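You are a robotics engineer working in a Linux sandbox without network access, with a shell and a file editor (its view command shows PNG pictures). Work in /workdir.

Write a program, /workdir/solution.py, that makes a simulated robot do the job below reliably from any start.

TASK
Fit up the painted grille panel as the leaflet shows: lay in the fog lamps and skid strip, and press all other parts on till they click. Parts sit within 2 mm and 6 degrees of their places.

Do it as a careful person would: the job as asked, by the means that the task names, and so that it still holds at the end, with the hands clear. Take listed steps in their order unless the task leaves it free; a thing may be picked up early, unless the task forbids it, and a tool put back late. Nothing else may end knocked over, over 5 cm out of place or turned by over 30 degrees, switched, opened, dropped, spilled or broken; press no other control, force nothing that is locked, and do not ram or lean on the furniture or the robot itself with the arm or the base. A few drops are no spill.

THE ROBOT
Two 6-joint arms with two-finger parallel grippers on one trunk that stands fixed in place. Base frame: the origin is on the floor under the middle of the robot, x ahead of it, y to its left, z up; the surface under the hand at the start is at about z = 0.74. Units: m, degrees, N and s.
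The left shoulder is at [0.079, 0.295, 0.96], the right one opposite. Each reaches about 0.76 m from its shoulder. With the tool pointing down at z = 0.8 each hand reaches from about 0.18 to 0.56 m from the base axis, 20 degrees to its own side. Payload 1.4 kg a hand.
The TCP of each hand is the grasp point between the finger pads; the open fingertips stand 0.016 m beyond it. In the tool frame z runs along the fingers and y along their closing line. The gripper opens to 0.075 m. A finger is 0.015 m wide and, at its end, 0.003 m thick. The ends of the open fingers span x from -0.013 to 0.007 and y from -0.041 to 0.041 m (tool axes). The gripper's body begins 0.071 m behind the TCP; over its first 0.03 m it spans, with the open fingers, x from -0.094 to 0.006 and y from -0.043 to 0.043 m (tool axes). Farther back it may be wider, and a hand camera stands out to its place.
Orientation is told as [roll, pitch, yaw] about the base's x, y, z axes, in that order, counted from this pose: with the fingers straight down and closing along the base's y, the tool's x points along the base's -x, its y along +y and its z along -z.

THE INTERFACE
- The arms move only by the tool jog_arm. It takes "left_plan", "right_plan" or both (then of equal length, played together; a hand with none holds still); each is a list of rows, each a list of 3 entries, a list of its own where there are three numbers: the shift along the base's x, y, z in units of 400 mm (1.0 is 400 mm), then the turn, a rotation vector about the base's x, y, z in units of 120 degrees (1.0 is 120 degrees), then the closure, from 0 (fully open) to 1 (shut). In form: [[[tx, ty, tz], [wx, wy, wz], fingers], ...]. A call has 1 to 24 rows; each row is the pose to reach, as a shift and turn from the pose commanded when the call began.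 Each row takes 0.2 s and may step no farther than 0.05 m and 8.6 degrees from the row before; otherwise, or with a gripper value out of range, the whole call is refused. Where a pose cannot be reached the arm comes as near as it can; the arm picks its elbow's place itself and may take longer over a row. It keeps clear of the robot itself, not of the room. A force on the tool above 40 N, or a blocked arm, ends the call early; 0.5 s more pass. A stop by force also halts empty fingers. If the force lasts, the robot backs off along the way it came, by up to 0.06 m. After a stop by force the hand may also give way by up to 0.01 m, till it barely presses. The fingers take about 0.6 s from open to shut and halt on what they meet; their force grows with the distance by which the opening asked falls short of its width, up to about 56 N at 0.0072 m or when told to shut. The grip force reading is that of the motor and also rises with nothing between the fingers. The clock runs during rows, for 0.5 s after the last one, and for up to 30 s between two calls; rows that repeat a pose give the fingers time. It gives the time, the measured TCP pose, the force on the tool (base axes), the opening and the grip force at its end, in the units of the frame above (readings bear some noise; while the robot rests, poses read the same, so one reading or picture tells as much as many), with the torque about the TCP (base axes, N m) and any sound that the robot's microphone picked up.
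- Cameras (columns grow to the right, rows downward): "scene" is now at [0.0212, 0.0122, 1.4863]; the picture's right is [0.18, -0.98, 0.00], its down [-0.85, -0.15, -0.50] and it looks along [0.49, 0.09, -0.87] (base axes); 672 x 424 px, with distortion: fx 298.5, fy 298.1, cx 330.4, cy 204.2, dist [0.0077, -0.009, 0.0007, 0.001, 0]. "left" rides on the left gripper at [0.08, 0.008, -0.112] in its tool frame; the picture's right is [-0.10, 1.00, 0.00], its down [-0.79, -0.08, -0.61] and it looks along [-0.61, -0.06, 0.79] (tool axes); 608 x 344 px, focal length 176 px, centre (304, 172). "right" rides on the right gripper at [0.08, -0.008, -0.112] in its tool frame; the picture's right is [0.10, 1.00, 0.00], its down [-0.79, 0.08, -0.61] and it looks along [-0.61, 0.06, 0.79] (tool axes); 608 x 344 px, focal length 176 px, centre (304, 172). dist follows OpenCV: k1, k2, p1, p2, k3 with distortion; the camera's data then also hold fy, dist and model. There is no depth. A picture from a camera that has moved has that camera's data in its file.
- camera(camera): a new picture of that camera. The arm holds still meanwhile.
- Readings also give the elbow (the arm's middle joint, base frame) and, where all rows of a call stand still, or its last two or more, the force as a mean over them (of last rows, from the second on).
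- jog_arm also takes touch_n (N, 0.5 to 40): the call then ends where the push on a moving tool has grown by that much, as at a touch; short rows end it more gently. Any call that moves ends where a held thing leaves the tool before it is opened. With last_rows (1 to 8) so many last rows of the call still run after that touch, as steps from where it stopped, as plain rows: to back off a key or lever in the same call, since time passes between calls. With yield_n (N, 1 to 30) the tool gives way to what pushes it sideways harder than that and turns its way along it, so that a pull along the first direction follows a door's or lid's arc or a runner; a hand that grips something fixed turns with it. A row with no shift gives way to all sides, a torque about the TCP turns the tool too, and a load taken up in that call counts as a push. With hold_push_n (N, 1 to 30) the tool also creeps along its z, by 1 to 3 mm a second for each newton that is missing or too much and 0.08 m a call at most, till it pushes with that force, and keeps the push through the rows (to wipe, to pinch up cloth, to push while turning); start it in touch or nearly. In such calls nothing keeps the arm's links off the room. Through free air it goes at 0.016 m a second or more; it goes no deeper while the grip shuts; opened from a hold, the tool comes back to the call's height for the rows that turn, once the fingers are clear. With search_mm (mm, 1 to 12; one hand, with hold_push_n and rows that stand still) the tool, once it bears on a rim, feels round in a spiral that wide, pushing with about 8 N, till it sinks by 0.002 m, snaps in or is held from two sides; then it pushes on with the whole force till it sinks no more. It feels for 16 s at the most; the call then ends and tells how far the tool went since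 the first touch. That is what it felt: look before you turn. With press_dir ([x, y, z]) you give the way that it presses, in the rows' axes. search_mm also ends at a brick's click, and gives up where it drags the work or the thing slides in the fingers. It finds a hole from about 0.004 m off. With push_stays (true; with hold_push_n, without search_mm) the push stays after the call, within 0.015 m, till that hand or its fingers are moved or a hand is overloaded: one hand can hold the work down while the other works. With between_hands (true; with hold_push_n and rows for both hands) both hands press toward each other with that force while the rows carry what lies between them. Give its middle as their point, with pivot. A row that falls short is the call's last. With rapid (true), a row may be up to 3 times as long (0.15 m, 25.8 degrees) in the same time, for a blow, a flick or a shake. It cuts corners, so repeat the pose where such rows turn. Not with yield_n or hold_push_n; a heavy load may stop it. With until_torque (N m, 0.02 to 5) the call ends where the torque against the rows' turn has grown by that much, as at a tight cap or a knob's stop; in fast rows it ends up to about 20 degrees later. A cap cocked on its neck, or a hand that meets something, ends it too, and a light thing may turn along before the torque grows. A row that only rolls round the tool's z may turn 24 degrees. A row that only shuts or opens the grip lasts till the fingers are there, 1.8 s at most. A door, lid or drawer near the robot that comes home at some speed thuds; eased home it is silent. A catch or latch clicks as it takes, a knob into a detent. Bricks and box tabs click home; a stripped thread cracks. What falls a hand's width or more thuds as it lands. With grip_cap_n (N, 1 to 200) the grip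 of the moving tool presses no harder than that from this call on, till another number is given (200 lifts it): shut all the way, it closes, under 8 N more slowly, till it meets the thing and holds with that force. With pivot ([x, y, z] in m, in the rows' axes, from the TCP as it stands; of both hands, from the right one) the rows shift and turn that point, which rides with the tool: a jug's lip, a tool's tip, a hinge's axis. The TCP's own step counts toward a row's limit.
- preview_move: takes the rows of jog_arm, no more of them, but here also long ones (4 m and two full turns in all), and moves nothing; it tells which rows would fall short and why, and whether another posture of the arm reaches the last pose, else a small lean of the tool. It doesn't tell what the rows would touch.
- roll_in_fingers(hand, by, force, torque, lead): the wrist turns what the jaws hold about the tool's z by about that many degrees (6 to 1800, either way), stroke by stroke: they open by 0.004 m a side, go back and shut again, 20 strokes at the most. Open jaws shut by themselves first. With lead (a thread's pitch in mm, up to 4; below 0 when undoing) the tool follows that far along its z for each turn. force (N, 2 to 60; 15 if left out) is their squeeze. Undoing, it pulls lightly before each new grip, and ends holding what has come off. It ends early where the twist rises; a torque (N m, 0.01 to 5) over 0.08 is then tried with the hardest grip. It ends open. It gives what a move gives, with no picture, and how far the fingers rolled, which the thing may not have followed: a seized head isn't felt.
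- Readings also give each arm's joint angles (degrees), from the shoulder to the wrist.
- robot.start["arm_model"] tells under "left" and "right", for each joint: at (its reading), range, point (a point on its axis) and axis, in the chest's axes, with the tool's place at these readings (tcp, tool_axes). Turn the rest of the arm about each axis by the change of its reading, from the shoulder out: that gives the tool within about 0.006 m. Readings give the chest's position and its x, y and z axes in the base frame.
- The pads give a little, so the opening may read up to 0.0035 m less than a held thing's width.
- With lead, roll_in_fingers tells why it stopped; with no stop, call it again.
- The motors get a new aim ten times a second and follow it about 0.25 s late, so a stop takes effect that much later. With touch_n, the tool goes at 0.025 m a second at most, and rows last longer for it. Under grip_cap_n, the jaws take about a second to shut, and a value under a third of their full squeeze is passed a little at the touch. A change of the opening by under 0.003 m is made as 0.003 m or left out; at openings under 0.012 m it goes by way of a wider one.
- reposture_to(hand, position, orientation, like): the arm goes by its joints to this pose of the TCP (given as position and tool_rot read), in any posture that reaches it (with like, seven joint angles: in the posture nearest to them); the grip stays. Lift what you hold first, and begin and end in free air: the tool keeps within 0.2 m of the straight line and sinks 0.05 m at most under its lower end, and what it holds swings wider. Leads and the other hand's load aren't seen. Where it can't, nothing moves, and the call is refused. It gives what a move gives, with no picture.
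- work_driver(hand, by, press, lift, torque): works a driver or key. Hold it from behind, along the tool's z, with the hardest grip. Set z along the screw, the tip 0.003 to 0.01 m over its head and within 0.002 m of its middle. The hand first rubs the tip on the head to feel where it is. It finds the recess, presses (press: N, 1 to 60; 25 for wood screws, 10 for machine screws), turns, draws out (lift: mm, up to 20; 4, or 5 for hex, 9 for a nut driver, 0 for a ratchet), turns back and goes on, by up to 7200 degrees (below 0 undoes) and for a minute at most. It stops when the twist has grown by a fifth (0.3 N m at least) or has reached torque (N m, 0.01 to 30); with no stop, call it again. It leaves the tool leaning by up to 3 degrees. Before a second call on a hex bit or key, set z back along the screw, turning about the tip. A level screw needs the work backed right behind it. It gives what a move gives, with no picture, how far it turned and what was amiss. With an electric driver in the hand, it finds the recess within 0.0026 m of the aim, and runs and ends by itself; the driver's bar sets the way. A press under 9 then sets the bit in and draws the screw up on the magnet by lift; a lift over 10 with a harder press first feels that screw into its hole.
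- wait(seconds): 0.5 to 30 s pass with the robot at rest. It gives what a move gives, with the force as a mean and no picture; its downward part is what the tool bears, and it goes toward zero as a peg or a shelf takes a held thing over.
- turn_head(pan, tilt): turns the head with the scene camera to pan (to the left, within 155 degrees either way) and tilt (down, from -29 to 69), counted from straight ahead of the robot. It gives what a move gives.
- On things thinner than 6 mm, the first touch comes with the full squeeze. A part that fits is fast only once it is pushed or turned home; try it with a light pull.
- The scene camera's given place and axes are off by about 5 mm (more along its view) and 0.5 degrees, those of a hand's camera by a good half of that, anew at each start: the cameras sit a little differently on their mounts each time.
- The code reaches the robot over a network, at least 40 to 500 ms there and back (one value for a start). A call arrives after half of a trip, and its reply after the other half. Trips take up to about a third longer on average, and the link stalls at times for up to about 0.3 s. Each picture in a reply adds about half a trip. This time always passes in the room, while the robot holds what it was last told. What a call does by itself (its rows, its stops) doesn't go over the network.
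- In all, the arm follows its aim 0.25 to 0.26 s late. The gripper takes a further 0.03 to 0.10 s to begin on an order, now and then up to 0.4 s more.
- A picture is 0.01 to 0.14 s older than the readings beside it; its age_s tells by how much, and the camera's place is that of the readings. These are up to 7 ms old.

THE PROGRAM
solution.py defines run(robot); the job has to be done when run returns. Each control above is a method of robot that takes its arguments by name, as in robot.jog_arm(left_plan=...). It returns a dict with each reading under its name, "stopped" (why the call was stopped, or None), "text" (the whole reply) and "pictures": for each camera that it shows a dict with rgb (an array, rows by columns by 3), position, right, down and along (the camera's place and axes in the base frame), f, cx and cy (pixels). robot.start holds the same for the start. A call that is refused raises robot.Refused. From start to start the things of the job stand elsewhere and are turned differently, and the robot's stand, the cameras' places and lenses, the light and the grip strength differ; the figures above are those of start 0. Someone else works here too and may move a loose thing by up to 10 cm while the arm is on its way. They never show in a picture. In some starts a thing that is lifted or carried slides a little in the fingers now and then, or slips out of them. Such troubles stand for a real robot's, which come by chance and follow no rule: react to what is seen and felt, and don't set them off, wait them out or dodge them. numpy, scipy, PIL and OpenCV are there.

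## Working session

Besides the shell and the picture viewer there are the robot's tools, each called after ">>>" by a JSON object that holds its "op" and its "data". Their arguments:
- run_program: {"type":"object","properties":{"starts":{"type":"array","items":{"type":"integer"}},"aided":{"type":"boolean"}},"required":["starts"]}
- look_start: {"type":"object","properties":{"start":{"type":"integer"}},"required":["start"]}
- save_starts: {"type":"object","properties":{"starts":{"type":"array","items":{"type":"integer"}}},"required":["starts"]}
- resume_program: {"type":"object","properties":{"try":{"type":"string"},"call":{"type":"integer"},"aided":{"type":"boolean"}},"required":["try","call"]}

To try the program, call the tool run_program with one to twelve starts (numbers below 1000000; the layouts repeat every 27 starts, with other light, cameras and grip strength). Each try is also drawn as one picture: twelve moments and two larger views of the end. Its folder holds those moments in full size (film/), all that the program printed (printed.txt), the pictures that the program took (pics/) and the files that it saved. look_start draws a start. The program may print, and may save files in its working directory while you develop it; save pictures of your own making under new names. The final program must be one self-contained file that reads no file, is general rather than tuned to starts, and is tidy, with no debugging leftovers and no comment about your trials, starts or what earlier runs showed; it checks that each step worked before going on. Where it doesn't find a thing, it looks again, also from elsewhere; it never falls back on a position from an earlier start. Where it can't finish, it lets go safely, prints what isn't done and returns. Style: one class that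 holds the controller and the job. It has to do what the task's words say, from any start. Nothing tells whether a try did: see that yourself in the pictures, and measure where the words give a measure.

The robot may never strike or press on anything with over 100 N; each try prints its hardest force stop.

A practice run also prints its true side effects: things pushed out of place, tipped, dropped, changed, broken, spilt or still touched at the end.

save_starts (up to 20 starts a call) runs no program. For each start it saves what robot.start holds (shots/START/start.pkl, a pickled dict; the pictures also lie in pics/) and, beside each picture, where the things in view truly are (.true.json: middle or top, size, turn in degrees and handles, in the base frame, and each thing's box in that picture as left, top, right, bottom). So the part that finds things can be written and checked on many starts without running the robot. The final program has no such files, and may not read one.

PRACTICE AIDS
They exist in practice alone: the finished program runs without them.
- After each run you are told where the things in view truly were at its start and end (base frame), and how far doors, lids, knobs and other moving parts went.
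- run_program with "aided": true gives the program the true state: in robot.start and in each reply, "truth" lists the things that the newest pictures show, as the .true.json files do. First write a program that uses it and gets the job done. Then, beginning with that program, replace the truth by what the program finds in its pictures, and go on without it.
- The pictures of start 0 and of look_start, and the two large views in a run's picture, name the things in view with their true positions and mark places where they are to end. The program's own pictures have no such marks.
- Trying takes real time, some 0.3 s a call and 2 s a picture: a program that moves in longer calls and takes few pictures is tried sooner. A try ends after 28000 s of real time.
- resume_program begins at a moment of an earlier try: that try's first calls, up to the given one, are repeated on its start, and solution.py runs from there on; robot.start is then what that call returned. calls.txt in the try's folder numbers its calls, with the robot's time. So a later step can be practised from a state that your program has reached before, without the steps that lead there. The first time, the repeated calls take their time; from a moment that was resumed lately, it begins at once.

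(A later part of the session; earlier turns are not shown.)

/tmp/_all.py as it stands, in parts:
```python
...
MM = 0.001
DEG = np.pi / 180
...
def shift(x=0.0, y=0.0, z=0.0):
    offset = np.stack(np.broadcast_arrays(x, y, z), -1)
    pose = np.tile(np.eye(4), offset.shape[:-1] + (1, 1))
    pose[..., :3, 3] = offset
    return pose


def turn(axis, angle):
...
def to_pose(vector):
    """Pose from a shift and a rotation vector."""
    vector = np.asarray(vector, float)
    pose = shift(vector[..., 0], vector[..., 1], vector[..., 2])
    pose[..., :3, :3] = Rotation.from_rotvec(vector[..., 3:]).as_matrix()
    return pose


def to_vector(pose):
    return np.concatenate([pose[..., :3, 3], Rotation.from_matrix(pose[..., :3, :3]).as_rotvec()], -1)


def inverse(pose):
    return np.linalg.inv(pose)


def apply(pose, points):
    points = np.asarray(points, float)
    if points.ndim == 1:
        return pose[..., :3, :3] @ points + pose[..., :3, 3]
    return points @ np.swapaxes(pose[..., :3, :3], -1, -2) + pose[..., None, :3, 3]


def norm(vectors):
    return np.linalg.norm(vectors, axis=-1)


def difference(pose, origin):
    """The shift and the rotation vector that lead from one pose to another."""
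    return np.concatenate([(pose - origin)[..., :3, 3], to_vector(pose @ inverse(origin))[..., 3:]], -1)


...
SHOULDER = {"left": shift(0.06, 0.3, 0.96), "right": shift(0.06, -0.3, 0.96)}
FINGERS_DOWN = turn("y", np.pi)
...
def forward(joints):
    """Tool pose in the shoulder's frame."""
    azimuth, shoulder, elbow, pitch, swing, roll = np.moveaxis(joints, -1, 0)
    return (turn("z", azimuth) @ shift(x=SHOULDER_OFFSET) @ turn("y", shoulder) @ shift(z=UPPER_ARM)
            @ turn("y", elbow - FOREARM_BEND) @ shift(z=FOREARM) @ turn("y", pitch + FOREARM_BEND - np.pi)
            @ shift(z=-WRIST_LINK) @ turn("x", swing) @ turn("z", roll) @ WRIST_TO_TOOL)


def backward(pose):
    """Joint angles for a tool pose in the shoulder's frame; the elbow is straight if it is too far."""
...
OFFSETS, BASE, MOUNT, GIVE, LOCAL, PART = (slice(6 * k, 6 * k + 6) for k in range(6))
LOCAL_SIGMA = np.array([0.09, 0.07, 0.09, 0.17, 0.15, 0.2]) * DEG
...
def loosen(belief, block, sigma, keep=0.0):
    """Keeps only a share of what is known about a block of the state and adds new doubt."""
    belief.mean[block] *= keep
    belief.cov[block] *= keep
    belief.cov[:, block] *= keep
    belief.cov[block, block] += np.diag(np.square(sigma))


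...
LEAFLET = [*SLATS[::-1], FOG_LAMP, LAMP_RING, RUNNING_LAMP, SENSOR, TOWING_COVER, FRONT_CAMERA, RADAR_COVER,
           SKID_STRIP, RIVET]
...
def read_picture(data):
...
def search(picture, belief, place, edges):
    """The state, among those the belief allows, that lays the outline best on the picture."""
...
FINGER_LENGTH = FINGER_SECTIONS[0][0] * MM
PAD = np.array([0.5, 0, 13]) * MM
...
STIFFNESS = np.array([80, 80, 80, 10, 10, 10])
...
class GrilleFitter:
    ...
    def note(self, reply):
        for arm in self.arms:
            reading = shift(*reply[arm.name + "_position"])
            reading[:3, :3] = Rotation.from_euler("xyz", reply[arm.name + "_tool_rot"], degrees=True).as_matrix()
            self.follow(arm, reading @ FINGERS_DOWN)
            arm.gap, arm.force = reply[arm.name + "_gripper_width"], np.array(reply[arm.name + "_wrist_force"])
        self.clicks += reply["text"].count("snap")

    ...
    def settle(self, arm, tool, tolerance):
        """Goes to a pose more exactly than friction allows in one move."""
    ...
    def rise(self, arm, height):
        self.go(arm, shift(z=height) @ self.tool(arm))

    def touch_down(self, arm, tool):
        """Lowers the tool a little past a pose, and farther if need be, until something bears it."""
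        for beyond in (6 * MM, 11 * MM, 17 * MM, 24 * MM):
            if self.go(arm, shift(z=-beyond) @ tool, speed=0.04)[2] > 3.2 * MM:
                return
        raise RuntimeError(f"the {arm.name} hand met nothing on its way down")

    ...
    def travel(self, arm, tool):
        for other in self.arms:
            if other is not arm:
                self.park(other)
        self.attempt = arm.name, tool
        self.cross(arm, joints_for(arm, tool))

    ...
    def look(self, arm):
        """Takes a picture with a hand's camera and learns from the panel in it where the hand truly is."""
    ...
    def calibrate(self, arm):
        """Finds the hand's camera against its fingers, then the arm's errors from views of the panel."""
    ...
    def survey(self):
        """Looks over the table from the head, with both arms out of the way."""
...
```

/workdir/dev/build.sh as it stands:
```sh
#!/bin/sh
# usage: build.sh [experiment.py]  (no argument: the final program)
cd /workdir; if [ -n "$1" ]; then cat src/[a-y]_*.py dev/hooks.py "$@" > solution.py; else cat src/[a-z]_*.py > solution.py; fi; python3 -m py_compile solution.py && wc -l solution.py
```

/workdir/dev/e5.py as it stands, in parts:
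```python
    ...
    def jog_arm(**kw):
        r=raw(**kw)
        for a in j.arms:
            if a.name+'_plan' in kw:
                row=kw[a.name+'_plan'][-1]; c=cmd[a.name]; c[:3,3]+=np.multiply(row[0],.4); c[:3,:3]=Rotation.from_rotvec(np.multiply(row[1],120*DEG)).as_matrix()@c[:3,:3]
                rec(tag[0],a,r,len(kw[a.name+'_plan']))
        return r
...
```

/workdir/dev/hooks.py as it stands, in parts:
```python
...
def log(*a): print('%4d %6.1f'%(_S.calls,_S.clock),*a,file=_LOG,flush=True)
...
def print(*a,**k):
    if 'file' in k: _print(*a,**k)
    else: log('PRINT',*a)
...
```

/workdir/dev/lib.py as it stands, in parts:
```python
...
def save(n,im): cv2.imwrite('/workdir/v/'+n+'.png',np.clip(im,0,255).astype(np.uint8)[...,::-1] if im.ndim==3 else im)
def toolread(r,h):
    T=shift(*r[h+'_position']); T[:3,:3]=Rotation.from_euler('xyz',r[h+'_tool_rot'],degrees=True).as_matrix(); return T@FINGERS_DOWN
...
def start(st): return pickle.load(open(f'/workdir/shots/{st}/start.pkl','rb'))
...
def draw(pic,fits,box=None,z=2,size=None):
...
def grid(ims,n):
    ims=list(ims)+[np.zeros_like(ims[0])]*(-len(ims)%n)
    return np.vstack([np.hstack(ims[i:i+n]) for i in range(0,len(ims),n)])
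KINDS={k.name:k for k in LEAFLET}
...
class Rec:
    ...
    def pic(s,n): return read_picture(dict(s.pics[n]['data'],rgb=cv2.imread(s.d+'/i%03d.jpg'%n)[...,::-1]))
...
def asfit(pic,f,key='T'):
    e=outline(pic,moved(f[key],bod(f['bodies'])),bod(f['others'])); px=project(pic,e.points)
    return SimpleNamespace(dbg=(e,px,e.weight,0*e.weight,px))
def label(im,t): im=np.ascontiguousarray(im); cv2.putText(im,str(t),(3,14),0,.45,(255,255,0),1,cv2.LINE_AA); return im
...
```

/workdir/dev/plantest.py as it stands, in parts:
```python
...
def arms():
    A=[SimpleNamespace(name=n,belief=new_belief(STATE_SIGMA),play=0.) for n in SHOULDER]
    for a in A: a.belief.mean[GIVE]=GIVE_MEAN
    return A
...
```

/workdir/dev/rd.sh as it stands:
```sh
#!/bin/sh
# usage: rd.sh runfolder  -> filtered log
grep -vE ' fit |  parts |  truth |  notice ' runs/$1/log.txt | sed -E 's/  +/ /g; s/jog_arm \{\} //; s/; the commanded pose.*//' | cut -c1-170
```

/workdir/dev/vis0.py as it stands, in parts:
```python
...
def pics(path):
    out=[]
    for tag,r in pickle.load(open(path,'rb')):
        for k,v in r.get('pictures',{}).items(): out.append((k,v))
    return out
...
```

```bash
cd /workdir && python3 - <<'E'
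import pickle
r=pickle.load(open('/workdir/shots/0/start.pkl','rb'))
m=r['arm_model']['left']
print(m['range'], m['at'], m['slides'])
E
sed -n 112,120p runs/014_start9/calls.txt | tr '\n' ';'; echo; sed -n 469,477p runs/014_start9/calls.txt | tr '\n' ';'; echo; sed -n 469,477p runs/014_start22/calls.txt | tr '\n' ';'; echo; grep -h "heard: snap" runs/014*/log.txt | grep -oE "F \[[^]]*\]" | python3 -c "
import sys,numpy as np
F=np.array([eval(l[2:]) for l in sys.stdin]); n=np.linalg.norm(F,axis=1); print(np.histogram(n,bins=range(0,42,3)))"; dev/rd.sh 014_start13 | grep -B7 -A7 "heard: pop" | cut -c1-150 | sed -E 's/grip \[[^]]*\]//'; dev/rd.sh 014_start5 | grep -A12 "PLAN s1" | head -13 | cut -c1-150
```

```text
[[-148.0, 173.0], [-88.0, 118.0], [0.0, 0.0], [2.0, 175.0], [-88.0, 88.0], [2.0, 178.0], [-118.0, 118.0]] [13.69, 9.9, 0.0, 96.04, 73.96, 90.24, 13.7] [False, False, False, False, False, False, False]
112 226.5 s jog_arm;113 230.8 s jog_arm;114 230.9 s camera;115 232.2 s jog_arm;116 233.8 s jog_arm;117 236.6 s jog_arm;118 239.4 s jog_arm;119 241.7 s jog_arm;120 243.5 s jog_arm;
469 991.8 s camera;470 993.2 s jog_arm;471 994.4 s jog_arm;472 995.6 s jog_arm;473 997.2 s jog_arm;474 999.8 s jog_arm;475 1002.8 s jog_arm;476 1005.5 s jog_arm;477 1007.3 s jog_arm;
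469 1473.7 s jog_arm;470 1479.1 s jog_arm;471 1479.4 s camera;472 1481.1 s jog_arm;473 1482.6 s jog_arm;474 1484.0 s jog_arm;475 1485.8 s jog_arm;476 1488.4 s jog_arm;477 1490.5 s jog_arm;
(array([ 1,  3,  1, 15, 11,  0, 40, 27,  3,  0,  1,  0,  0]), array([ 0,  3,  6,  9, 12, 15, 18, 21, 24, 27, 30, 33, 36, 39]))
 480 905.0 PLAN radar right cost 5 at [ 610.5 -280.5] [ 0 -24 29] -> [ 0 -24 87] w24 seat
 483 913.0 inspected #127 True true-ref [-4.4 3. -0.5] yaw -154 tilt 0
 496 930.6 picked #130 gap 22.8  true-ref [-4.6 3.2 0.6] yaw -154 tilt 0
 499 937.6 #131 at [-0.6 -0.4 23.5 -0.1 -0.3 0.1]  Fz 2 true-ref [-3.4 1.9 23.5] yaw -92 tilt 1
 501 939.7 #132 at [-2.1 1.2 10.5 0.6 0.6 0.1]  Fz 1 true-ref [-5.4 -0.1 10.5] yaw -92 tilt 1
 503 942.6 #133 at [ 0.9 -0.4 0.9 -0.3 0.1 0. ]  Fz 7 true-ref [-3.4 3.9 1.5] yaw -93 tilt 1
 506 949.0 F [-0.4, -1.4, 24.4] w 0.0228 heard: snap
 507 952.3 F [-2.2, -1.8, -1.6] w 0.0228 heard: pop
 507 952.3 press () True
 507 952.3 inserted radar True
 509 956.2 DONE radar cover
 509 956.2 PLAN strip right cost 3 at [ 424.5 -429. ] [ 0 0 -3] -> [ 0 0 87] w24 seat
 511 961.3 inspected #134 True true-ref [-2.4 3.6 -0. ] yaw 177 tilt 0
 520 973.2 picked #137 gap 23.0  true-ref [-2.8 4.4 0. ] yaw 177 tilt 0
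 523 982.9 #138 at [ 0.1 0.7 17.1 0.1 -0.7 0.1]  Fz 0 true-ref [-4.5 3. 18. ] yaw -93 tilt 0
 123 218.6 PLAN s1 left cost 15 at [414. 114.] [ 0 -32 -78] -> [ 0 -32 -89] w12 seat
 128 233.2 inspected #40 True true-ref [-2.1 4.2 0. ] yaw -79 tilt 0
 138 244.3 picked #43 gap 10.9 grip [ 0.8 0. 0.8 0. -0. 0. ] true-ref [-2.5 3.6 1.4] yaw -79 tilt 0
 140 248.9 #44 at [-5.2 -0.3 18.8 -0.4 0.7 0.1] grip [ 1. 0.1 0.8 0. -0. 0.2] Fz 1 true-ref [-1.1 7.2 20. ] yaw -89 tilt 1
 142 250.5 #45 at [-0.7 0.2 11.5 0.1 0.6 -0.2] grip [1.1 0. 0.8 0.1 0.2 0.4] Fz -1 true-ref [-0.1 3.2 13. ] yaw -89 tilt 0
 144 253.2 #46 at [-0.1 -0.2 0.3 -0.1 -0.9 0.2] grip [ 0.5 -0.1 0.8 0.1 -0.6 0.3] Fz 6 true-ref [-1.1 3.2 1. ] yaw -89 tilt 1
 150 266.2 press () False
 152 268.8 #47 at [-0.7 -0.5 -0.6 0.1 0.1 -0.5] grip [ 0.9 -0.3 0.8 0.2 -0.2 0.6] Fz 7 true-ref [-1.1 3.2 1. ] yaw -89 tilt 1
 158 282.1 press () False
 160 284.7 #48 at [-1.1 0.3 -0.1 0.2 0. -0.1] grip [ 1. 0.1 0.8 0.2 -0.1 1.1] Fz 4 true-ref [-0.1 3.2 4. ] yaw -88 tilt 3
 166 297.7 press () False
 168 300.3 #49 at [ 1.6 2.2 6.6 0.3 -0.6 0.9] grip [ 0.8 -0. 0.8 0.2 -0.3 0.8] Fz 8 true-ref [ 1.9 1.2 11. ] yaw -87 tilt 3
 170 303.0 #50 at [-0.9 -0.3 -1. 0.7 -0.1 -0.4] grip [ 1. -0.1 0.8 0.2 -0.2 0.9] Fz 4 true-ref [-0.1 3.2 4. ] yaw -89 tilt 3
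```

```bash
cd /workdir && cat >> dev/lib.py <<'E'
def picjoints(R,n):
    h=R.pics[n]['cam']; st=int(R.d.split('start')[1])%27; r=start(st)
    mount=inverse(toolread(r,h))@read_picture(r['pictures'][h]).pose
    T=read_picture(dict(R.pics[n]['data'],rgb=np.zeros((2,2,3)))).pose@inverse(mount)
    return h,T,backward(inverse(SHOULDER[h])@T)
E
cat > /tmp/t.py <<'E'
exec(open('/workdir/dev/lib.py').read())
import re
for d in sorted(glob.glob('runs/014_start*')):
    R=None; n=0
    for l in open(d+'/log.txt'):
        m=re.search(r'#(\d+) fit',l)
        if m: n=int(m[1])
        m=re.search(r'jog_arm.* F (\[.*?\]).*(blocked|passed its limit|out of reach|snap)',l)
        if m and (m[2]!='snap' or norm(eval(m[1]))>23):
            R=R or Rec(d[5:])
            if R.pics[n]['cam']=='scene': continue
            h,T,q=picjoints(R,n); hh=apply(forward(q+1e-5*np.eye(7,6)),PAD)[:,2]; pn=(hh[6]-hh[:6])/1e-5/STIFFNESS
            D=difference(forward(q+24*pn),forward(q))
            print(d[14:],n,m[2][:7],m[1],T[:2,3],(q/DEG).round().astype(int),'24N:',(24*pn/DEG).round().astype(int),'%.0fmm %.0fdeg'%(norm(D[:3])/MM,norm(D[3:])/DEG), l.split('out of reach')[0][-50:]+'|'+l.split('out of reach')[1][:110] if 'reach' in m[2] else '')
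E
OMP_NUM_THREADS=1 timeout 100 python3 /tmp/t.py
```

```text
1 124 passed  [0.2, 0.0, 0.5] [ 0.28 -0.29] [ -8  10 145  27  -1 -92] 24N: [ 0  3  3 -1 -6  0] 36mm 7deg 
13 133 snap [-0.4, -1.4, 24.4] [0.44 0.06] [40 58 62 45 19 46] 24N: [ 0  9  5  5 -4  0] 121mm 19deg 
16 108 snap [-2.2, -0.8, 23.2] [0.42 0.12] [47 57 65 32 18 36] 24N: [ 0  9  5 11 -4  0] 155mm 26deg 
16 138 snap [-2.7, -1.8, 32.1] [0.4  0.06] [ 44  67  41  69  -3 -47] 24N: [ 0  8  4 -3 -3  0] 91mm 10deg 
16 167 out of  [0.9, 0.1, -0.4] [ 0.31 -0.27] [ 26  12 121  56 -15  61] 24N: [ 0  4  3 -8 11  0] 53mm 11deg jog_arm {} F [0.9, 0.1, -0.4] w 0.041  right hand |, approached as far as the arm can: row 14 (row 14: the arm would meet the robot's body; short by 0.032 m and 
18 129 out of  [-0.3, 0.3, 0.5] [0.2  0.25] [-36   6 146  39   5 -48] 24N: [  0   2   2 -11  -7  -1] 39mm 10deg jog_arm {} F [-0.3, 0.3, 0.5] w 0.0276  left hand |, approached as far as the arm can: row 2 (row 2: the arm would meet the robot's body; short by 0.011 m and 0.
2 36 snap [-2.7, -0.9, 22.9] [0.49 0.  ] [  27   61   58   58   13 -111] 24N: [  0   9   5   4 -11   0] 131mm 21deg 
2 43 snap [0.1, -1.2, 23.2] [0.47 0.03] [-33  59  57  58 -13 -51] 24N: [ 0  8  4 -1  1  0] 92mm 11deg 
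2 122 out of  [2.7, 1.6, 5.1] [ 0.44 -0.06] [ 26  81  19  92  11 -19] 24N: [  0   7   3 -13  -6   1] 88mm 7deg jog_arm {} F [2.7, 1.6, 5.1] w 0.0292  right hand |, approached as far as the arm can: row 11 (row 11: joint 4 at its end (1 is at the shoulder); short by 0.01 m
22 115 passed  [-2.0, -1.5, 3.5] [ 0.59 -0.08] [23 57 59 33 -2 -5] 24N: [ 0 10  6 13  0  0] 170mm 29deg 
3 134 out of  [-2.9, 1.0, 0.1] [ 0.31 -0.27] [ 23  11 120  56 -11  57] 24N: [ 0  4  3 -8 10  0] 48mm 10deg jog_arm {} F [-2.9, 1.0, 0.1] w 0.0749  left hand |, approached as far as the arm can: row 2 (row 2: joint 4 at its end (1 is at the shoulder); short by 0.009 m 
3 154 out of  [-2.7, 0.3, -0.6] [ 0.31 -0.27] [ 23  11 121  56 -11  58] 24N: [ 0  4  3 -8 10  0] 48mm 10deg og_arm {} F [-2.7, 0.3, -0.6] w 0.0745  left hand |, approached as far as the arm can: row 23 (row 23: joint 4 at its end (1 is at the shoulder); short by 0.012 
5 39 snap [-1.8, 0.8, 23.2] [ 0.56 -0.07] [20 65 48 53 29 64] 24N: [ 0  9  5  6 -7  0] 135mm 21deg 
5 107 snap [-3.3, 0.9, 24.9] [0.54 0.17] [-10  62  54  67  -2 101] 24N: [0 8 4 0 7 0] 103mm 14deg 
6 158 snap [-1.2, 1.2, 23.6] [0.48 0.06] [-38  55  67  58   8 -91] 24N: [ 0  8  4  0 -9  0] 102mm 15deg 
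6 184 out of  [-3.2, 0.3, 1.6] [ 0.6  -0.19] [ 20  79  23  75 -14  91] 24N: [ 0  9  5  2 12  0] 131mm 19deg jog_arm {} F [-3.2, 0.3, 1.6] w 0.044  right hand |, approached as far as the arm can: row 1 (row 1: the arm can't take that pose from this posture; short by 0.0
6 209 snap [1.3, 0.8, 26.2] [0.46 0.01] [ 42  49  78  33 -20 -44] 24N: [0 8 5 8 4 0] 130mm 22deg 
9 26 blocked [-7.6, -3.1, 1.5] [ 0.65 -0.09] [21 69 40 35 -4 -3] 24N: [ 0 11  6 16  1  0] 199mm 33deg 
9 36 blocked [-4.8, -1.7, 3.9] [ 0.62 -0.07] [21 60 57 26  5  9] 24N: [ 0 10  6 16 -1  0] 194mm 32deg 
9 45 passed  [0.5, -0.5, -0.3] [0.59 0.02] [  20   75   41   41   33 -111] 24N: [  0  10   6  13 -17   1] 204mm 33deg 
9 125 blocked [-8.7, 1.3, 5.5] [0.65 0.21] [-8 60 58 28 -6 -9] 24N: [ 0 10  6 15  1  0] 184mm 31deg 
```

```bash
cd /workdir && cat > dev/seated.py <<'E'
exec(open('/workdir/dev/lib.py').read())
# final true place of each part against its seat, in the frame that the tight-fitting parts give
SHORT={k.name:n for k,n in zip(LEAFLET,['s4','s3','s2','s1','fog','ring','run','sens','tow','cam','radar','strip','rivet'])}
for d in sorted(glob.glob('runs/%s_start*'%sys.argv[1])):
    R=Rec(d[5:]); P=[e for e in R.R if e['what']=='survey'][0]['panel']; last={}
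    for n in sorted(R.pics):
        for t in R.pics[n]['truth']:
            k=KINDS.get(t['name'])
            if k:
                for i,s in enumerate(k.seats):
                    if norm(apply(P@s,k.shape.centre)-t['centre'])<.03: last[k.name,i]=(apply(inverse(P),t['centre']),apply(s,k.shape.centre),t['tilt'])
    ref=[v for k,v in last.items() if 'slat' not in k[0] and abs(v[0][2]-v[1][2])<.002]
    if len(ref)<3: continue
    A,B=np.array([v[0] for v in ref]),np.array([v[1] for v in ref]); a,b=(A-A.mean(0))[:,:2]@[1,1j],(B-B.mean(0))[:,:2]@[1,1j]
    T=shift(*B.mean(0))@turn('z',np.angle((b*a.conj()).sum()))@shift(*-A.mean(0))
    out=[]
    for (k,i),v in last.items():
        e=(apply(T,v[0])-v[1])/MM
        if 'slat' in k or np.abs(e).max()>1.3 or v[2]>2: out.append('%s(%.1f,%.1f,%.1f)%s'%(SHORT[k],*e,'t%d'%v[2] if v[2]>1 else ''))
    print(d[14:],len(last),' '.join(out))
E
OMP_NUM_THREADS=1 timeout 100 python3 dev/seated.py 014
```

```text
1 12 s4(0.3,0.4,-0.2) s3(0.0,0.3,-0.2) s2(-0.3,0.1,-0.3) s1(0.5,0.1,-0.3) sens(1.9,5.2,12.2)t78 sens(2.1,1.0,11.2)t82
10 8 s4(0.1,0.2,-0.2) s2(-0.7,-0.0,-0.2) s1(-0.6,-0.1,-0.2)
13 16 s4(-0.4,-0.5,-0.1) s3(-0.1,-0.5,-0.1) s2(0.1,-0.5,-0.1) s1(0.4,-0.6,-0.1) cam(0.1,0.4,-1.6) radar(0.0,-0.3,1.4)
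16 16 s4(-0.2,0.4,0.0) s3(0.3,0.3,0.0) s2(-0.3,0.2,0.0) s1(0.2,0.1,0.0) cam(0.5,-0.0,-1.5)
2 16 s4(0.5,0.2,0.0) s3(-0.1,0.2,0.0) s2(0.4,0.0,0.0) s1(-0.2,-0.1,0.0) cam(0.4,-0.3,-1.5)
22 7 s4(-0.0,0.0,-0.1) s3(0.2,0.0,0.9) s2(0.5,-0.0,-0.1) s1(-0.3,0.0,-0.1)
3 11 s4(-0.3,-0.3,-0.2) s3(0.2,0.5,-0.2) s2(0.5,0.4,-0.2) s1(-0.1,0.3,-0.2)
5 11 s4(-0.4,0.0,-0.2) s3(0.2,-0.0,-0.2) s2(-0.3,0.0,-0.3) s1(0.3,-0.0,-0.3) sens(4.9,1.9,12.3)t28
6 15 s4(0.2,-0.2,0.0) s3(0.2,-0.2,0.0) s2(0.1,-0.3,0.0) s1(0.1,-0.4,-0.0) cam(-0.3,0.5,-1.5)
9 14 s4(-0.2,0.2,1.2) s3(25.3,-14.6,-2.8)t89 s2(-0.6,0.2,0.2) s1(-0.3,0.2,0.2) run(-0.9,-22.9,6.7)t67 cam(0.1,0.2,-1.3) radar(-0.8,-7.5,11.7)t90
```

```bash
cd /workdir && cat > dev/depths.py <<'E'
import sys,re,glob,collections
D=collections.defaultdict(list)
for f in sorted(glob.glob('runs/%s_start*/log.txt'%sys.argv[1])):
    st=f.split('start')[1].split('/')[0]; cur=None
    for l in open(f):
        m=re.search(r'PLAN (\w+) ',l)
        if m: cur=dict(k=m[1],z=[])
        m=re.search(r'#\d+ at \[(.*?)\]',l)
        if cur and m: cur['z'].append(float(m[1].split()[2]))
        if cur and (' inserted ' in l or 'PRINT Trying' in l) and len(cur['z'])>2: D[cur['k']].append(st+':'+','.join('%.1f'%z for z in cur['z'][2:8])); cur=None
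for k,v in D.items():
    if len(sys.argv)<3 or k in sys.argv[2:]: print(k,' '.join(v))
E
python3 dev/depths.py 014; dev/rd.sh 014_start9 | grep -A9 "PLAN run" | head -9 | sed -E 's/grip \[[^]]*\]//' | cut -c1-140; dev/rd.sh 014_start10 | grep -A14 "PLAN ring" | sed -n '13,26p' | cut -c1-160
```

```text
s4 1:-0.1 10:5.7,5.9,0.0 13:1.5 16:5.9,0.9 2:6.4,0.9 22:-5.8 3:2.5 5:2.9 6:8.6,7.9,6.1,7.2,2.8 9:3.9,1.9
s3 1:0.2 13:-0.2 16:-0.1 18:4.6,-1.0 2:-0.3 22:1.0 3:6.9,2.0 5:3.7,3.6,3.4 6:1.0 9:4.7,2.0
s2 1:0.4 10:5.1,5.0,5.0,-0.7 13:2.3,0.7 16:0.7 2:0.3 22:1.5 3:1.6 5:5.1,2.2 6:0.8 9:3.6,3.8 9:4.4,1.0
s1 1:0.7 10:0.2 13:-0.7 16:2.0 2:0.4 22:0.5 3:6.0,0.7 5:0.3,-0.6,-0.1,6.6,-1.0,6.5 5:6.7,1.6 6:-0.0 9:2.8
fog 1:0.8 1:3.4 10:1.5 10:7.4 13:2.9 13:4.6 16:1.1 16:3.0 2:1.5 2:3.7 22:15.5,15.7,3.3 22:0.2 3:1.7 5:1.6 5:2.2 6:1.1 6:0.7 9:-1.1 9:0.6
ring 1:8.5 1:0.0 10:12.4,0.4 10:15.4,15.8,17.0,17.1,15.5,4.6 13:1.1 13:1.5 16:9.6,-1.2 16:1.3 2:0.1 2:1.5 22:1.3 3:9.0 3:0.0 5:10.0,0.3 5:10.4,3.9 6:10.4,1.4 6:-0.1 9:0.3
run 1:-1.6 1:7.5,7.8,1.6 10:7.8,7.9,0.7 13:6.4,6.7,0.3 13:0.7 16:0.6 16:-0.0 2:7.3,0.9 2:6.8,7.9,0.8 3:0.7 3:3.0 5:5.9,4.0,6.2,3.5 5:8.4,8.3,4.4,4.6,3.3 6:2.8 6:6.6,0.1 9:3.0 9:2.5
sens 1:11.9,12.1,11.9,12.0,11.9,11.9 1:11.8,11.9,11.7,11.7,11.5,11.6 1:11.3,10.8,11.1,11.2,11.0,11.2 13:4.9,4.3,3.6,2.6 13:1.7 16:11.2,9.9,9.4,0.1 16:1.3 2:3.5 2:1.8 3:1.5 5:11.6,11.7,11.6,11.5,11.6,11.5 6:12.1,12.0,3.8,10.6,0.0,10.5 6:1.1 6:10.0,1.4 9:12.3,1.6 9:11.1,1.6
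tow 13:3.0,2.9,1.4 16:0.1 2:9.7,9.7,9.7,9.7,9.5,9.5 2:-0.1 3:0.1 6:-0.0 9:7.6,7.4,7.5,7.3,2.1
cam 13:2.6 16:5.2 2:10.1,2.9 6:10.4,10.9,11.9,2.4 9:2.4
radar 13:0.9 16:2.1,6.8,5.7,1.4 2:8.4,8.5,6.4,6.6,7.6,6.5 2:1.1 6:6.3,1.7
strip 13:3.3,1.0,-0.7 16:2.8,1.3,-0.2 2:2.2,1.0,-0.1
rivet 13:5.8 13:5.8 16:6.9 16:5.5 2:6.7
 441 946.4 PLAN run left cost 49 at [420. 484.5] [ 0 4 144] -> [-20 4 88] w16 seat
 444 954.9 inspected #118 True true-ref [ 3.7 2.1 -0.5] yaw -37 tilt 0
 457 970.0 picked #121 gap 14.8  true-ref [3.6 1.8 0.8] yaw -38 tilt 0
 460 976.6 #122 at [-0.2 -7.2 23.2 0.3 -0.3 -0. ]  Fz -0 true-ref [ 2.3 2. 24.5] yaw -90 tilt 20
 462 978.4 #123 at [-1. -3.9 12.8 0.1 -0.1 -0.4]  Fz -0 true-ref [ 2.3 1. 13.5] yaw -90 tilt 20
 464 981.0 #124 at [-0.1 -2.9 3. -0.3 0. -0.3]  Fz 6 true-ref [5.3 2. 3.5] yaw -90 tilt 21
 465 982.8 inserted run False
 467 986.4 push_home
 476 1005.5 F [-8.7, 1.3, 5.5] w 0.0 stopped in row 8 (left hand): the arm was blocked (hand on something outside)
 750 2184.6 picked #182 gap 54.3 grip [ 1.2 -0.2 -0.1 0.4 0.1 -0.8] true-ref [5.6 9.7 1.9] yaw 157 tilt 0
 753 2193.6 #183 at [ 1.6 3.4 29.4 0.5 -0.3 0.5] grip [ 0.6 -0.3 -0.1 0.4 0. -0.8] Fz 0 true-ref [11.1 -3.4 29.3] yaw 107 tilt 1
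 755 2195.5 #184 at [ 2. 0.5 17.5 0.7 2. 0.1] grip [-2.2 -0.2 1.1 -0. 2.2 -0.4] Fz 1 true-ref [ 7.1 -3.4 16.3] yaw 106 tilt 1
 757 2198.3 #185 at [ 4.6 -1. 15.4 0.1 -0.8 -0. ] grip [-2.1 -0.3 1.2 -0.1 2.7 -0.2] Fz 4 true-ref [ 7.1 -6.4 15.3] yaw 106 tilt 2
 759 2201.3 #186 at [ 4.9 -1.2 15.8 -0.1 -1.7 -0.1] grip [-2.5 -0.2 1.2 -0.1 2.9 -0. ] Fz 2 true-ref [ 7.1 -6.4 15.3] yaw 106 tilt 2
 761 2204.3 #187 at [ 5.3 -1.1 17. -1.2 -2.8 0.3] grip [-4. -0.1 1.1 0.2 2.4 -1.2] Fz 2 true-ref [ 6.1 -6.4 15.3] yaw 106 tilt 2
 763 2207.2 #188 at [ 3.2 1. 17.1 -0.2 -2.7 -0.2] grip [-4.1 -0.1 1.1 0.2 2.4 -1.1] Fz 3 true-ref [ 7.1 -3.4 15.3] yaw 106 tilt 2
 765 2210.2 #189 at [-0. 1.6 15.5 0.6 -2.8 -0.1] grip [-2.2 -0.2 1.1 -0. 2.2 -0.4] Fz 2 true-ref [ 6.1 -1.4 15.3] yaw 106 tilt 2
 767 2213.2 #190 at [-5. -0.1 4.6 -0.2 -0.6 0.1] grip [-4.4 -0.2 1. -0. 1.5 -0.4] Fz 2 true-ref [0.1 2.6 1.3] yaw 106 tilt 1
 768 2215.2 inserted ring False
 770 2218.9 push_home
 779 2241.9 F [1.3, -0.3, 18.2] w 0.0464 heard: snap
 780 2244.0 press () True
```

```bash
cd /workdir && grep -E "#(17[0-9]|18[0-9]) fit panel" runs/014_start10/log.txt | awk '{printf "%s %s/%s/%s; ",$3,$7,$9,$11}'; echo; python3 - <<'E'
import glob,re,numpy as np
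S=[]
for f in glob.glob('/workdir/runs/014*/log.txt'):
    L=open(f).read().split('\n'); at=set(re.findall(r'#(\d+) at \[ *-?\d\.',"\n".join(L)))
    for l in L:
        m=re.search(r'#(\d+) fit panel share (\S+) len (\S+) surprise (\S+)',l)
        if m: S.append((float(m[2]),float(m[3]),float(m[4]),m[1] in at,int(f.split('start')[1].split('/')[0]),int(m[1])))
S=np.array(S)
for name,A in (('at seat',S[S[:,3]==1]),('else',S[S[:,3]==0])):
    print(name,len(A),'share',np.histogram(A[:,0],bins=np.arange(0,1.05,.1))[0],'len',np.histogram(A[:,1],bins=[0,10,30,60,100,200,999])[0]); B=A[(A[:,0]>.6)&(A[:,1]>30)]; print('  surprise',np.histogram(B[:,2],bins=[0,1,2,3,4,5,6,8,12,99])[0])
B=S[(S[:,0]>.6)&(S[:,1]>30)&(S[:,2]>6)&(S[:,5]>13)]; print(' '.join('%d#%d:%.2f/%d/%.0f'%(b[4],b[5],*b[:3]) for b in B))
E
cat > dev/seepanel.py <<'E'
exec(open('/workdir/dev/lib.py').read())
ims=[]
for a in sys.argv[1:]:
    r,ns=a.split(':'); R=Rec(r)
    for n in map(int,ns.split(',')):
        p=R.pic(n); F=[f for f in R.fits if f['n']==n]; F=F[:1]+F[1:][-1:]
        ims.append(label(draw(p,[asfit(p,f) for f in F],z=float(os.environ.get('Z',1))),'%s #%d '%(r[9:],n)+' '.join('%.2f/%d/%.1f'%(f['share'],f['length'],f['surprise']) for f in F)))
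os.system('rm -f /workdir/v/a.png'); save('a',grid(ims,int(os.environ.get('C',2))))
E
OMP_NUM_THREADS=1 python3 dev/seepanel.py 014_start10:184,190 014_start6:196 014_start9:179
```

```text
#170 0.90/127/3.1; #171 0.97/118/2.2; #172 1.00/78/3.3; #173 0.95/76/3.2; #174 0.96/77/2.1; #175 0.98/121/3.5; #176 0.99/136/1.1; #177 1.00/138/3.2; #178 0.99/118/2.5; #179 0.00/0/0.0; #180 0.00/0/0.0; #181 0.00/0/0.0; #182 0.00/0/0.0; #183 0.89/135/3.7; #184 0.92/129/3.1; #185 0.96/144/3.4; #186 0.95/143/2.7; #187 0.95/144/1.9; #188 0.92/143/1.7; #189 0.94/145/4.7; 
at seat 715 share [  0   0   0   0   0   3  10  23  82 597] len [  0   0   1  13 142 559]
  surprise [109 364 176  45  11   4   3   0   0]
else 1739 share [330   1  24  19   6 126  16  61 184 972] len [338  42  81 170 452 656]
  surprise [161 624 338  44  16   2   1   0   0]
22#18:0.97/311/7 9#146:0.96/234/7 10#18:0.99/423/8 10#205:0.93/231/8
```

View /workdir/v/a.png

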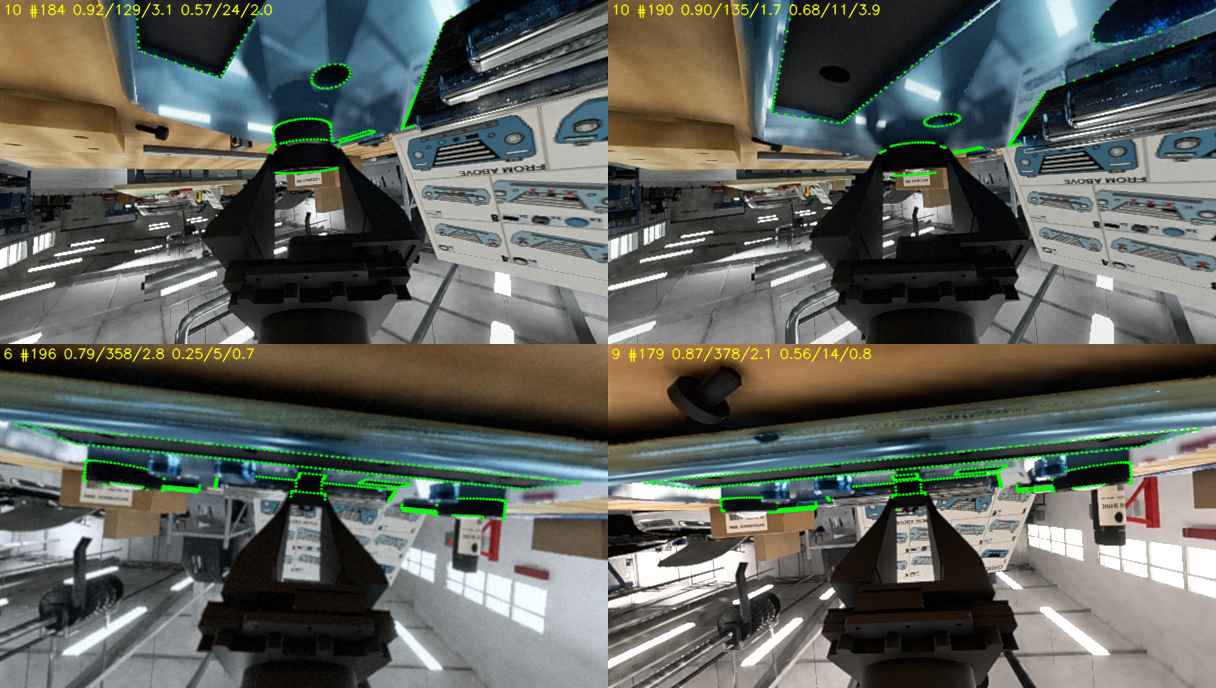

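```bash
cd /workdir && cat > dev/tr.py <<'E'
import pickle,sys
# usage: tr.py run kindword n0 n1
R=pickle.load(open('/workdir/runs/%s/rec.pkl'%sys.argv[1],'rb'))
for r in R:
    if r['what']=='pic' and int(sys.argv[3])<=r['n']<=int(sys.argv[4]): print(r['n'],r['cam'][0],[(t['centre'],int(t['yaw']),int(t['tilt'])) for t in r['truth'] if sys.argv[2] in t['name']])
E
python3 dev/tr.py 014_start9 running 124 126; python3 dev/tr.py 014_start9 longest 25 27; python3 dev/tr.py 014_start22 'long c' 22 32;  dev/rd.sh 014_start22 | grep -E "picked" | head -3 | cut -c1-140;  grep -h "picked" runs/014*/log.txt | awk '{print $6}' | python3 -c "
import sys,collections
print(sorted(collections.Counter(round(float(l)*2)/2 for l in sys.stdin).items()))"; grep -h -A1 "PLAN run.*\[ *12  *12" runs/014*/log.txt | head -0; dev/rd.sh 014_start2 | grep -A2 "PLAN run left cost 64" | cut -c1-150
```

```text
124 l [([0.617, 0.317, 0.749], 0, 0), ([0.648, 0.202, 0.78], -90, 21)]
125 l [([0.617, 0.317, 0.749], 0, 0), ([0.647, 0.202, 0.78], -91, 34)]
126 s [([0.617, 0.317, 0.749], 0, 0), ([0.627, 0.203, 0.782], -90, 67)]
25 r [([0.651, 0.013, 0.783], 89, 24)]
26 r [([0.653, 0.014, 0.78], 89, 0)]
27 s [([0.654, 0.014, 0.78], 89, 0)]
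22 r [([0.462, -0.066, 0.747], 93, 0)]
23 r [([0.462, -0.066, 0.747], 93, 0)]
24 s [([0.462, -0.066, 0.747], 93, 0)]
25 r [([0.462, -0.066, 0.747], 93, 0)]
26 r [([0.462, -0.066, 0.747], 93, 0)]
27 r [([0.461, -0.066, 0.747], 93, 0)]
28 r [([0.463, -0.068, 0.749], 91, 5)]
29 r [([0.617, -0.08, 0.799], 92, 7)]
30 r [([0.624, -0.086, 0.788], 92, 8)]
31 r [([0.628, -0.085, 0.781], 92, 2)]
32 s [([0.628, -0.086, 0.78], 92, 0)]
 45 99.5 picked #17 gap 11.0 grip [ 0.3 -0.1 -0.1 0.1 -0.3 0.2] true-ref [ 3.9 -3.7 0.6] yaw -92 tilt 0
 91 197.5 picked #28 gap 10.2 grip [-2.1 0.4 2.6 -0.5 -1.4 1.8] true-ref [ 2. -2.3 -0.9] yaw 91 tilt 5
 459 1452.9 picked #111 gap 11.0 grip [-0.2 -0.1 0.4 -0.1 -1. 0.3] true-ref [ 2.5 -4.8 0.3] yaw -89 tilt 0
[(10.0, 1), (11.0, 40), (11.5, 1), (13.0, 1), (14.5, 4), (15.0, 26), (15.5, 1), (16.5, 1), (19.5, 1), (20.0, 3), (20.5, 11), (21.0, 3), (22.5, 1), (23.0, 5), (24.5, 1), (25.0, 5), (25.5, 2), (29.0, 4), (29.5, 1), (30.0, 2), (44.5, 1), (45.0, 3), (46.5, 8), (47.0, 15), (54.5, 1), (55.0, 3), (55.5, 9), (56.0, 8)]
 276 482.5 PLAN run left cost 64 at [636. 346.5] [ 12 12 -99] -> [ 0 12 51] w16 STOP [316.3 -95.2]
 279 495.6 inspected #81 True true-ref [ 3. -1. -0.5] yaw 78 tilt 0
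 291 509.3 picked #84 gap 15.0 grip [ 0.2 0.2 3.7 0.3 0. -0.4] true-ref [ 1.3 -1.7 1.6] yaw 78 tilt 2
```

```bash
cd /workdir && cat > dev/e8.py <<'E'
CAP=700
def body(j):
    j.survey(); arm=j.arms[1]; j.calibrate(arm)
    P=apply(j.panel,[0.150,0.050,0]); b=np.arctan2(P[1]+.3,P[0]-.06)
    def raw(pose,n=3,**kw):
        step=to_vector(inverse(arm.command)@pose); c=int(max(5*norm(step[:3])/.06,norm(step[3:])/(8*DEG)))+1
        B=np.array(list(arm.command@to_pose(np.outer(np.arange(1,c+1)/c,step)))+[pose]*n)[:24]
        rows=[[(s[:3]/.4).tolist(),(s[3:]/DEG/120).tolist(),1.0] for s in difference(B,arm.command)]
        r=j.robot.jog_arm(right_plan=rows,**kw); j.note(r); arm.command=B[-1]
        if r['stopped']: arm.command,arm.moves=arm.reading,0
        return r
    for mode,lean,roll in (('A',36,0),('B',36,0),('C',36,0),('A',24,0),('A',20,100),('A',45,0)):
        tool=shift(*P)@turn('z',b)@turn('y',-lean*DEG)@turn('z',roll*DEG)@FINGERS_DOWN@shift(z=-FINGER_LENGTH)
        try:
            arm.opening=0
            for dz in (.03,.05,.02): j.travel(arm,shift(z=dz)@tool)
            j.look(arm); j.settle(arm,shift(z=.009)@tool,2*MM); j.touch_down(arm,tool)
            q=arm.joints; T0=arm.reading; h=apply(forward(q+1e-5*np.eye(7,6)),PAD)[:,2]; pn=(h[6]-h[:6])/1e-5/STIFFNESS
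            log('MODE',mode,lean,roll,'q',q/DEG,'per10N',10*pn/DEG); j.look(arm); W0=j.tool(arm)
            cmd=lambda f:SHOULDER['right']@forward(q+f*pn)
            def show(f,r): D=difference(cmd(f),T0); log('  f',f,'F',arm.force,'moved',difference(arm.reading,T0)/U,'off %.0fmm %.0fdeg'%(norm(D[:3])/MM,norm(D[3:])/DEG),bool(r['stopped']))
            for f in ((12,18,22,24,26,28,30,32,34) if mode=='A' else (18,)):
                r=raw(cmd(f)); show(f,r)
                if r['stopped']: break
            if mode=='B':
                for _ in range(2): r=raw(arm.command,22,hold_push_n=28,press_dir=[0,0,-1]); show(18,r); log(r['text'][:0])
            if mode=='C':
                r=raw(cmd(30),6,hold_push_n=28,press_dir=[0,0,-1]); show(30,r)
                r=raw(cmd(30),10,hold_push_n=30,press_dir=[0,0,-1]); show(30,r)
            if not r['stopped']:
                keep=SimpleNamespace(mean=arm.belief.mean.copy(),cov=arm.belief.cov.copy()); loosen(arm.belief,LOCAL,6*LOCAL_SIGMA,1); j.look(arm); log('  truly moved',difference(j.tool(arm),W0)/U); arm.belief=keep
                r=raw(cmd(0)); show(0,r)
            j.rise(arm,.05)
        except RuntimeError as e: log('ERR',e)
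E
dev/build.sh dev/e8.py
```

```text
1457 solution.py
```

>>> {"op": "run_program", "data": {"starts": [9], "aided": true}}

```text
start 9: the program ran to its end; ended at 223 s after 114 calls; force stops 0; side effects: none; picture: runs/015_start9/film.png
truly, at the start (base frame, m): fog lamp middle [0.473, 0.398, 0.758], turned -162.0 degrees; fog lamp middle [0.603, 0.408, 0.758], turned 7.0 degrees; skid strip middle [0.57, -0.414, 0.746], turned 0.0 degrees; longest chrome slat middle [0.385, 0.139, 0.747], turned 87.0 degrees; long chrome slat middle [0.416, -0.122, 0.747], turned -88.0 degrees; short chrome slat middle [0.371, -0.123, 0.747], turned -91.0 degrees; shortest chrome slat middle [0.444, 0.102, 0.747], turned -92.0 degrees; lamp ring middle [0.525, 0.317, 0.749], turned 167.0 degrees; lamp ring middle [0.766, 0.366, 0.749], turned 173.0 degrees; running lamp middle [0.617, 0.317, 0.749], turned 0.0 degrees; running lamp middle [0.424, 0.486, 0.749], turned -37.0 degrees; parking sensor middle [0.562, -0.308, 0.75], turned 131.0 degrees; parking sensor middle [0.511, -0.273, 0.75], turned -95.0 degrees; radar cover middle [0.76, -0.224, 0.748], turned -7.0 degrees; front camera middle [0.502, -0.511, 0.751], turned -147.0 degrees; towing eye cover middle [0.685, -0.337, 0.748], turned -173.0 degrees
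truly, at the end (base frame, m): fog lamp middle [0.473, 0.398, 0.758], turned -162.0 degrees; fog lamp middle [0.603, 0.408, 0.758], turned 7.0 degrees; skid strip middle [0.57, -0.414, 0.746], turned 0.0 degrees; longest chrome slat middle [0.385, 0.139, 0.747], turned 87.0 degrees; long chrome slat middle [0.416, -0.122, 0.747], turned -88.0 degrees; short chrome slat middle [0.371, -0.123, 0.747], turned -91.0 degrees; shortest chrome slat middle [0.444, 0.102, 0.747], turned -92.0 degrees; lamp ring middle [0.525, 0.317, 0.749], turned 167.0 degrees; lamp ring middle [0.766, 0.366, 0.749], turned 173.0 degrees; running lamp middle [0.617, 0.317, 0.749], turned 0.0 degrees; running lamp middle [0.424, 0.486, 0.749], turned -37.0 degrees; parking sensor middle [0.562, -0.308, 0.75], turned 131.0 degrees; parking sensor middle [0.511, -0.273, 0.75], turned -95.0 degrees; radar cover middle [0.76, -0.224, 0.748], turned -7.0 degrees; front camera middle [0.502, -0.511, 0.751], turned -147.0 degrees; towing eye cover middle [0.685, -0.337, 0.748], turned -173.0 degrees
```

```bash
cd /workdir && dev/rd.sh 015_start9 | cut -d' ' -f4- | grep -v '^$' | cut -c1-140
```

```text
SURVEY #1 {'radar': 1, 'rivet': -1} block 1
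MODE A 36 0 q [16.6 56.2 69.9 16.9 -0.4 2.2] per10N [ 0. 4.1 2.5 6.7 0.1 -0.1]
f 12 F [-1.6 0.3 11.2] moved [-3.2 -1.2 -3.5 -0.2 0.7 0.2] off 99mm 16deg False
f 18 F [-0.3 0.9 16.9] moved [-4.8 -1.8 -5.6 -0.2 1.1 0. ] off 146mm 24deg False
f 22 F [-0.6 -0.3 20. ] moved [-7.2 -1.8 -8.8 -0.3 1.6 0.1] off 176mm 29deg False
f 24 F [ 0.2 -0.6 22.3] moved [-7.8 -0.9 -9.2 -0.4 2. 0.2] off 191mm 32deg False
f 26 F [ 0.7 0.1 24.1] moved [ -8.5 -1.3 -10.1 -0.4 2. 0.1] off 206mm 35deg False
f 28 F [ 1.3 0.5 23.6] moved [-10.6 -1.4 -15.8 -0.6 2.6 0.1] off 220mm 37deg False
f 30 F [ 0.9 0.4 25.8] moved [-10.8 -1.4 -16.4 -0.6 2.7 0.2] off 234mm 40deg False
F [-2.0, 0.0, 1.5] w 0.0 stopped in row 5 (right hand): the arm was blocked (hand on something outside)
f 32 F [-2. 0. 1.5] moved [ 2. 0. 0.2 0.3 -1.3 -0. ] off 248mm 43deg True
MODE B 36 0 q [16.6 56.3 69.5 17.7 -0.3 2.3] per10N [ 0. 4.1 2.5 6.6 0.1 -0.1]
f 18 F [-1. -0.7 16.7] moved [-5.1 0.1 -5.4 -0.2 1.2 0.2] off 145mm 24deg False
f 18 F [-8.3 -2.9 27.2] moved [ -5.7 0. -13. -0.7 2.4 0.1] off 145mm 24deg False
f 18 F [-7.3 -3. 28.6] moved [ -5.8 0. -13.3 -0.7 2.5 0.1] off 145mm 24deg False
truly moved [ 0.2 0.1 0.1 -0.4 0.7 -0.1]
f 0 F [-8.7 -2.1 12.5] moved [-0.1 -0.2 -1.3 -0.1 -0.5 -0.1] off 0mm 0deg False
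MODE C 36 0 q [16.5 56.4 69.9 16.1 -0.2 2.3] per10N [ 0. 4.1 2.5 6.8 0.1 -0.1]
f 18 F [-4.7 -2.6 24.7] moved [-5.4 0.1 -6.8 -0.4 2. 0.2] off 148mm 24deg False
f 30 F [ 0.5 0.8 30.6] moved [-10.4 0.2 -16.1 -0.7 3.5 0.4] off 237mm 40deg False
jog_arm {'hold_push_n': 30} F [-5.8, -2.0, 3.9] w 0.0 stopped in row 11 (right hand): the arm was blocked (hand on something outside)
f 30 F [-5.8 -2. 3.9] moved [-0.2 1.6 0.3 -0. 0.3 0.2] off 237mm 40deg True
MODE A 24 0 q [16.5 72.2 34. 48.9 -0.2 2.2] per10N [ 0. 4.1 2.3 3.8 0.1 -0. ]
f 12 F [ 0.1 -0.2 10.6] moved [-1.8 -0.9 -2.8 -0. 0.3 0. ] off 79mm 12deg False
f 18 F [-0.7 -0.9 16.9] moved [-4. -0.5 -4.8 -0.2 0.9 0.1] off 118mm 18deg False
f 22 F [ 1.9 1. 20.6] moved [-5.6 -1.6 -7.5 -0.3 1.5 0.1] off 142mm 22deg False
f 24 F [ 1.2 -0.2 22.6] moved [-6. -1.3 -8.1 -0.3 1.6 0.1] off 155mm 24deg False
f 26 F [ 1. 1. 24.6] moved [-6.2 -1.6 -8.6 -0.3 1.7 0.1] off 167mm 26deg False
f 28 F [-1.3 -0.9 24.4] moved [ -7. -1.1 -10.1 -0.4 1.9 0.1] off 179mm 28deg False
f 30 F [ 2.4 -0.1 26.7] moved [ -8.6 -1.2 -14.3 -0.5 2.3 0.2] off 190mm 30deg False
f 32 F [ 1. 0.1 27.9] moved [ -9.1 -1.3 -15.6 -0.5 2.4 0.2] off 202mm 32deg False
f 34 F [-0.4 -0.1 29.5] moved [ -9.3 -1.6 -16.1 -0.6 2.5 0.2] off 214mm 34deg False
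truly moved [ 0. 0. -0.1 -0.1 -0. -0. ]
f 0 F [2.3 1.3 1.2] moved [ 0.6 0.1 0.8 0. -0.1 0. ] off 0mm 0deg False
MODE A 20 100 q [21.3 62.1 57.5 39.9 -1.8 97.8] per10N [ 0. 4.1 2.4 5.4 2.7 -0.9]
f 12 F [-2. -0.8 10.9] moved [-3.9 1.8 -3.8 0.2 0.8 0.3] off 93mm 15deg False
f 18 F [ 1.7 0.4 17. ] moved [-5. 0.9 -6. 0.4 1.4 0.2] off 137mm 22deg False
f 22 F [ 0.9 0.9 20.6] moved [-7.3 1. -8.7 0.5 1.8 0.3] off 165mm 27deg False
f 24 F [ 0.5 -0.2 21.7] moved [-7.9 1.1 -9.4 0.5 2.1 0.3] off 179mm 29deg False
f 26 F [-0.4 -0.1 23. ] moved [ -8. 1.1 -10.3 0.7 2.3 0.4] off 193mm 32deg False
f 28 F [ 2.2 0.6 24.1] moved [-10.1 1. -15.2 0.6 2.6 0.4] off 207mm 34deg False
f 30 F [ 0.5 -1.2 27. ] moved [-10.5 0.8 -16.8 0.6 3.1 0.5] off 220mm 37deg False
f 32 F [ 1.8 0.1 28.3] moved [-11.1 1.6 -17.1 0.6 3.1 0.6] off 233mm 39deg False
F [-4.3, -2.8, 3.2] w 0.0 stopped in row 5 (right hand): the arm was blocked (hand on something outside)
f 34 F [-4.3 -2.8 3.2] moved [-0.9 2. -0.9 0.8 0.1 0.3] off 246mm 42deg True
MODE A 45 0 q [16.7 51.1 85.4 -3. -0.4 2.3] per10N [ 0. 4.1 2.6 8.8 0.1 -0.1]
f 12 F [ 1.8 0.5 11. ] moved [-3.5 -0.6 -3.9 -0.2 0.9 -0.1] off 113mm 19deg False
f 18 F [-0.8 -0.7 16.6] moved [-5.2 -0.5 -6.5 -0.2 1.4 0.1] off 167mm 28deg False
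f 22 F [-0.4 0.7 20.6] moved [-7.6 -1.5 -9.6 -0.4 2.1 0.1] off 202mm 34deg False
f 24 F [ 1.4 0.4 21.3] moved [ -7.9 -1.3 -10.3 -0.5 2.5 0.1] off 219mm 37deg False
f 26 F [ 1. -0.2 22.7] moved [-10. -1.9 -15.4 -0.5 2.7 0. ] off 235mm 40deg False
F [-3.2, -0.5, 1.4] w 0.0 stopped in row 5 (right hand): the arm was blocked (hand on something outside)
f 28 F [-3.2 -0.5 1.4] moved [ 3. 1. 2.2 0.5 -1.6 -0. ] off 251mm 43deg True
END real 127 cpu 6
```

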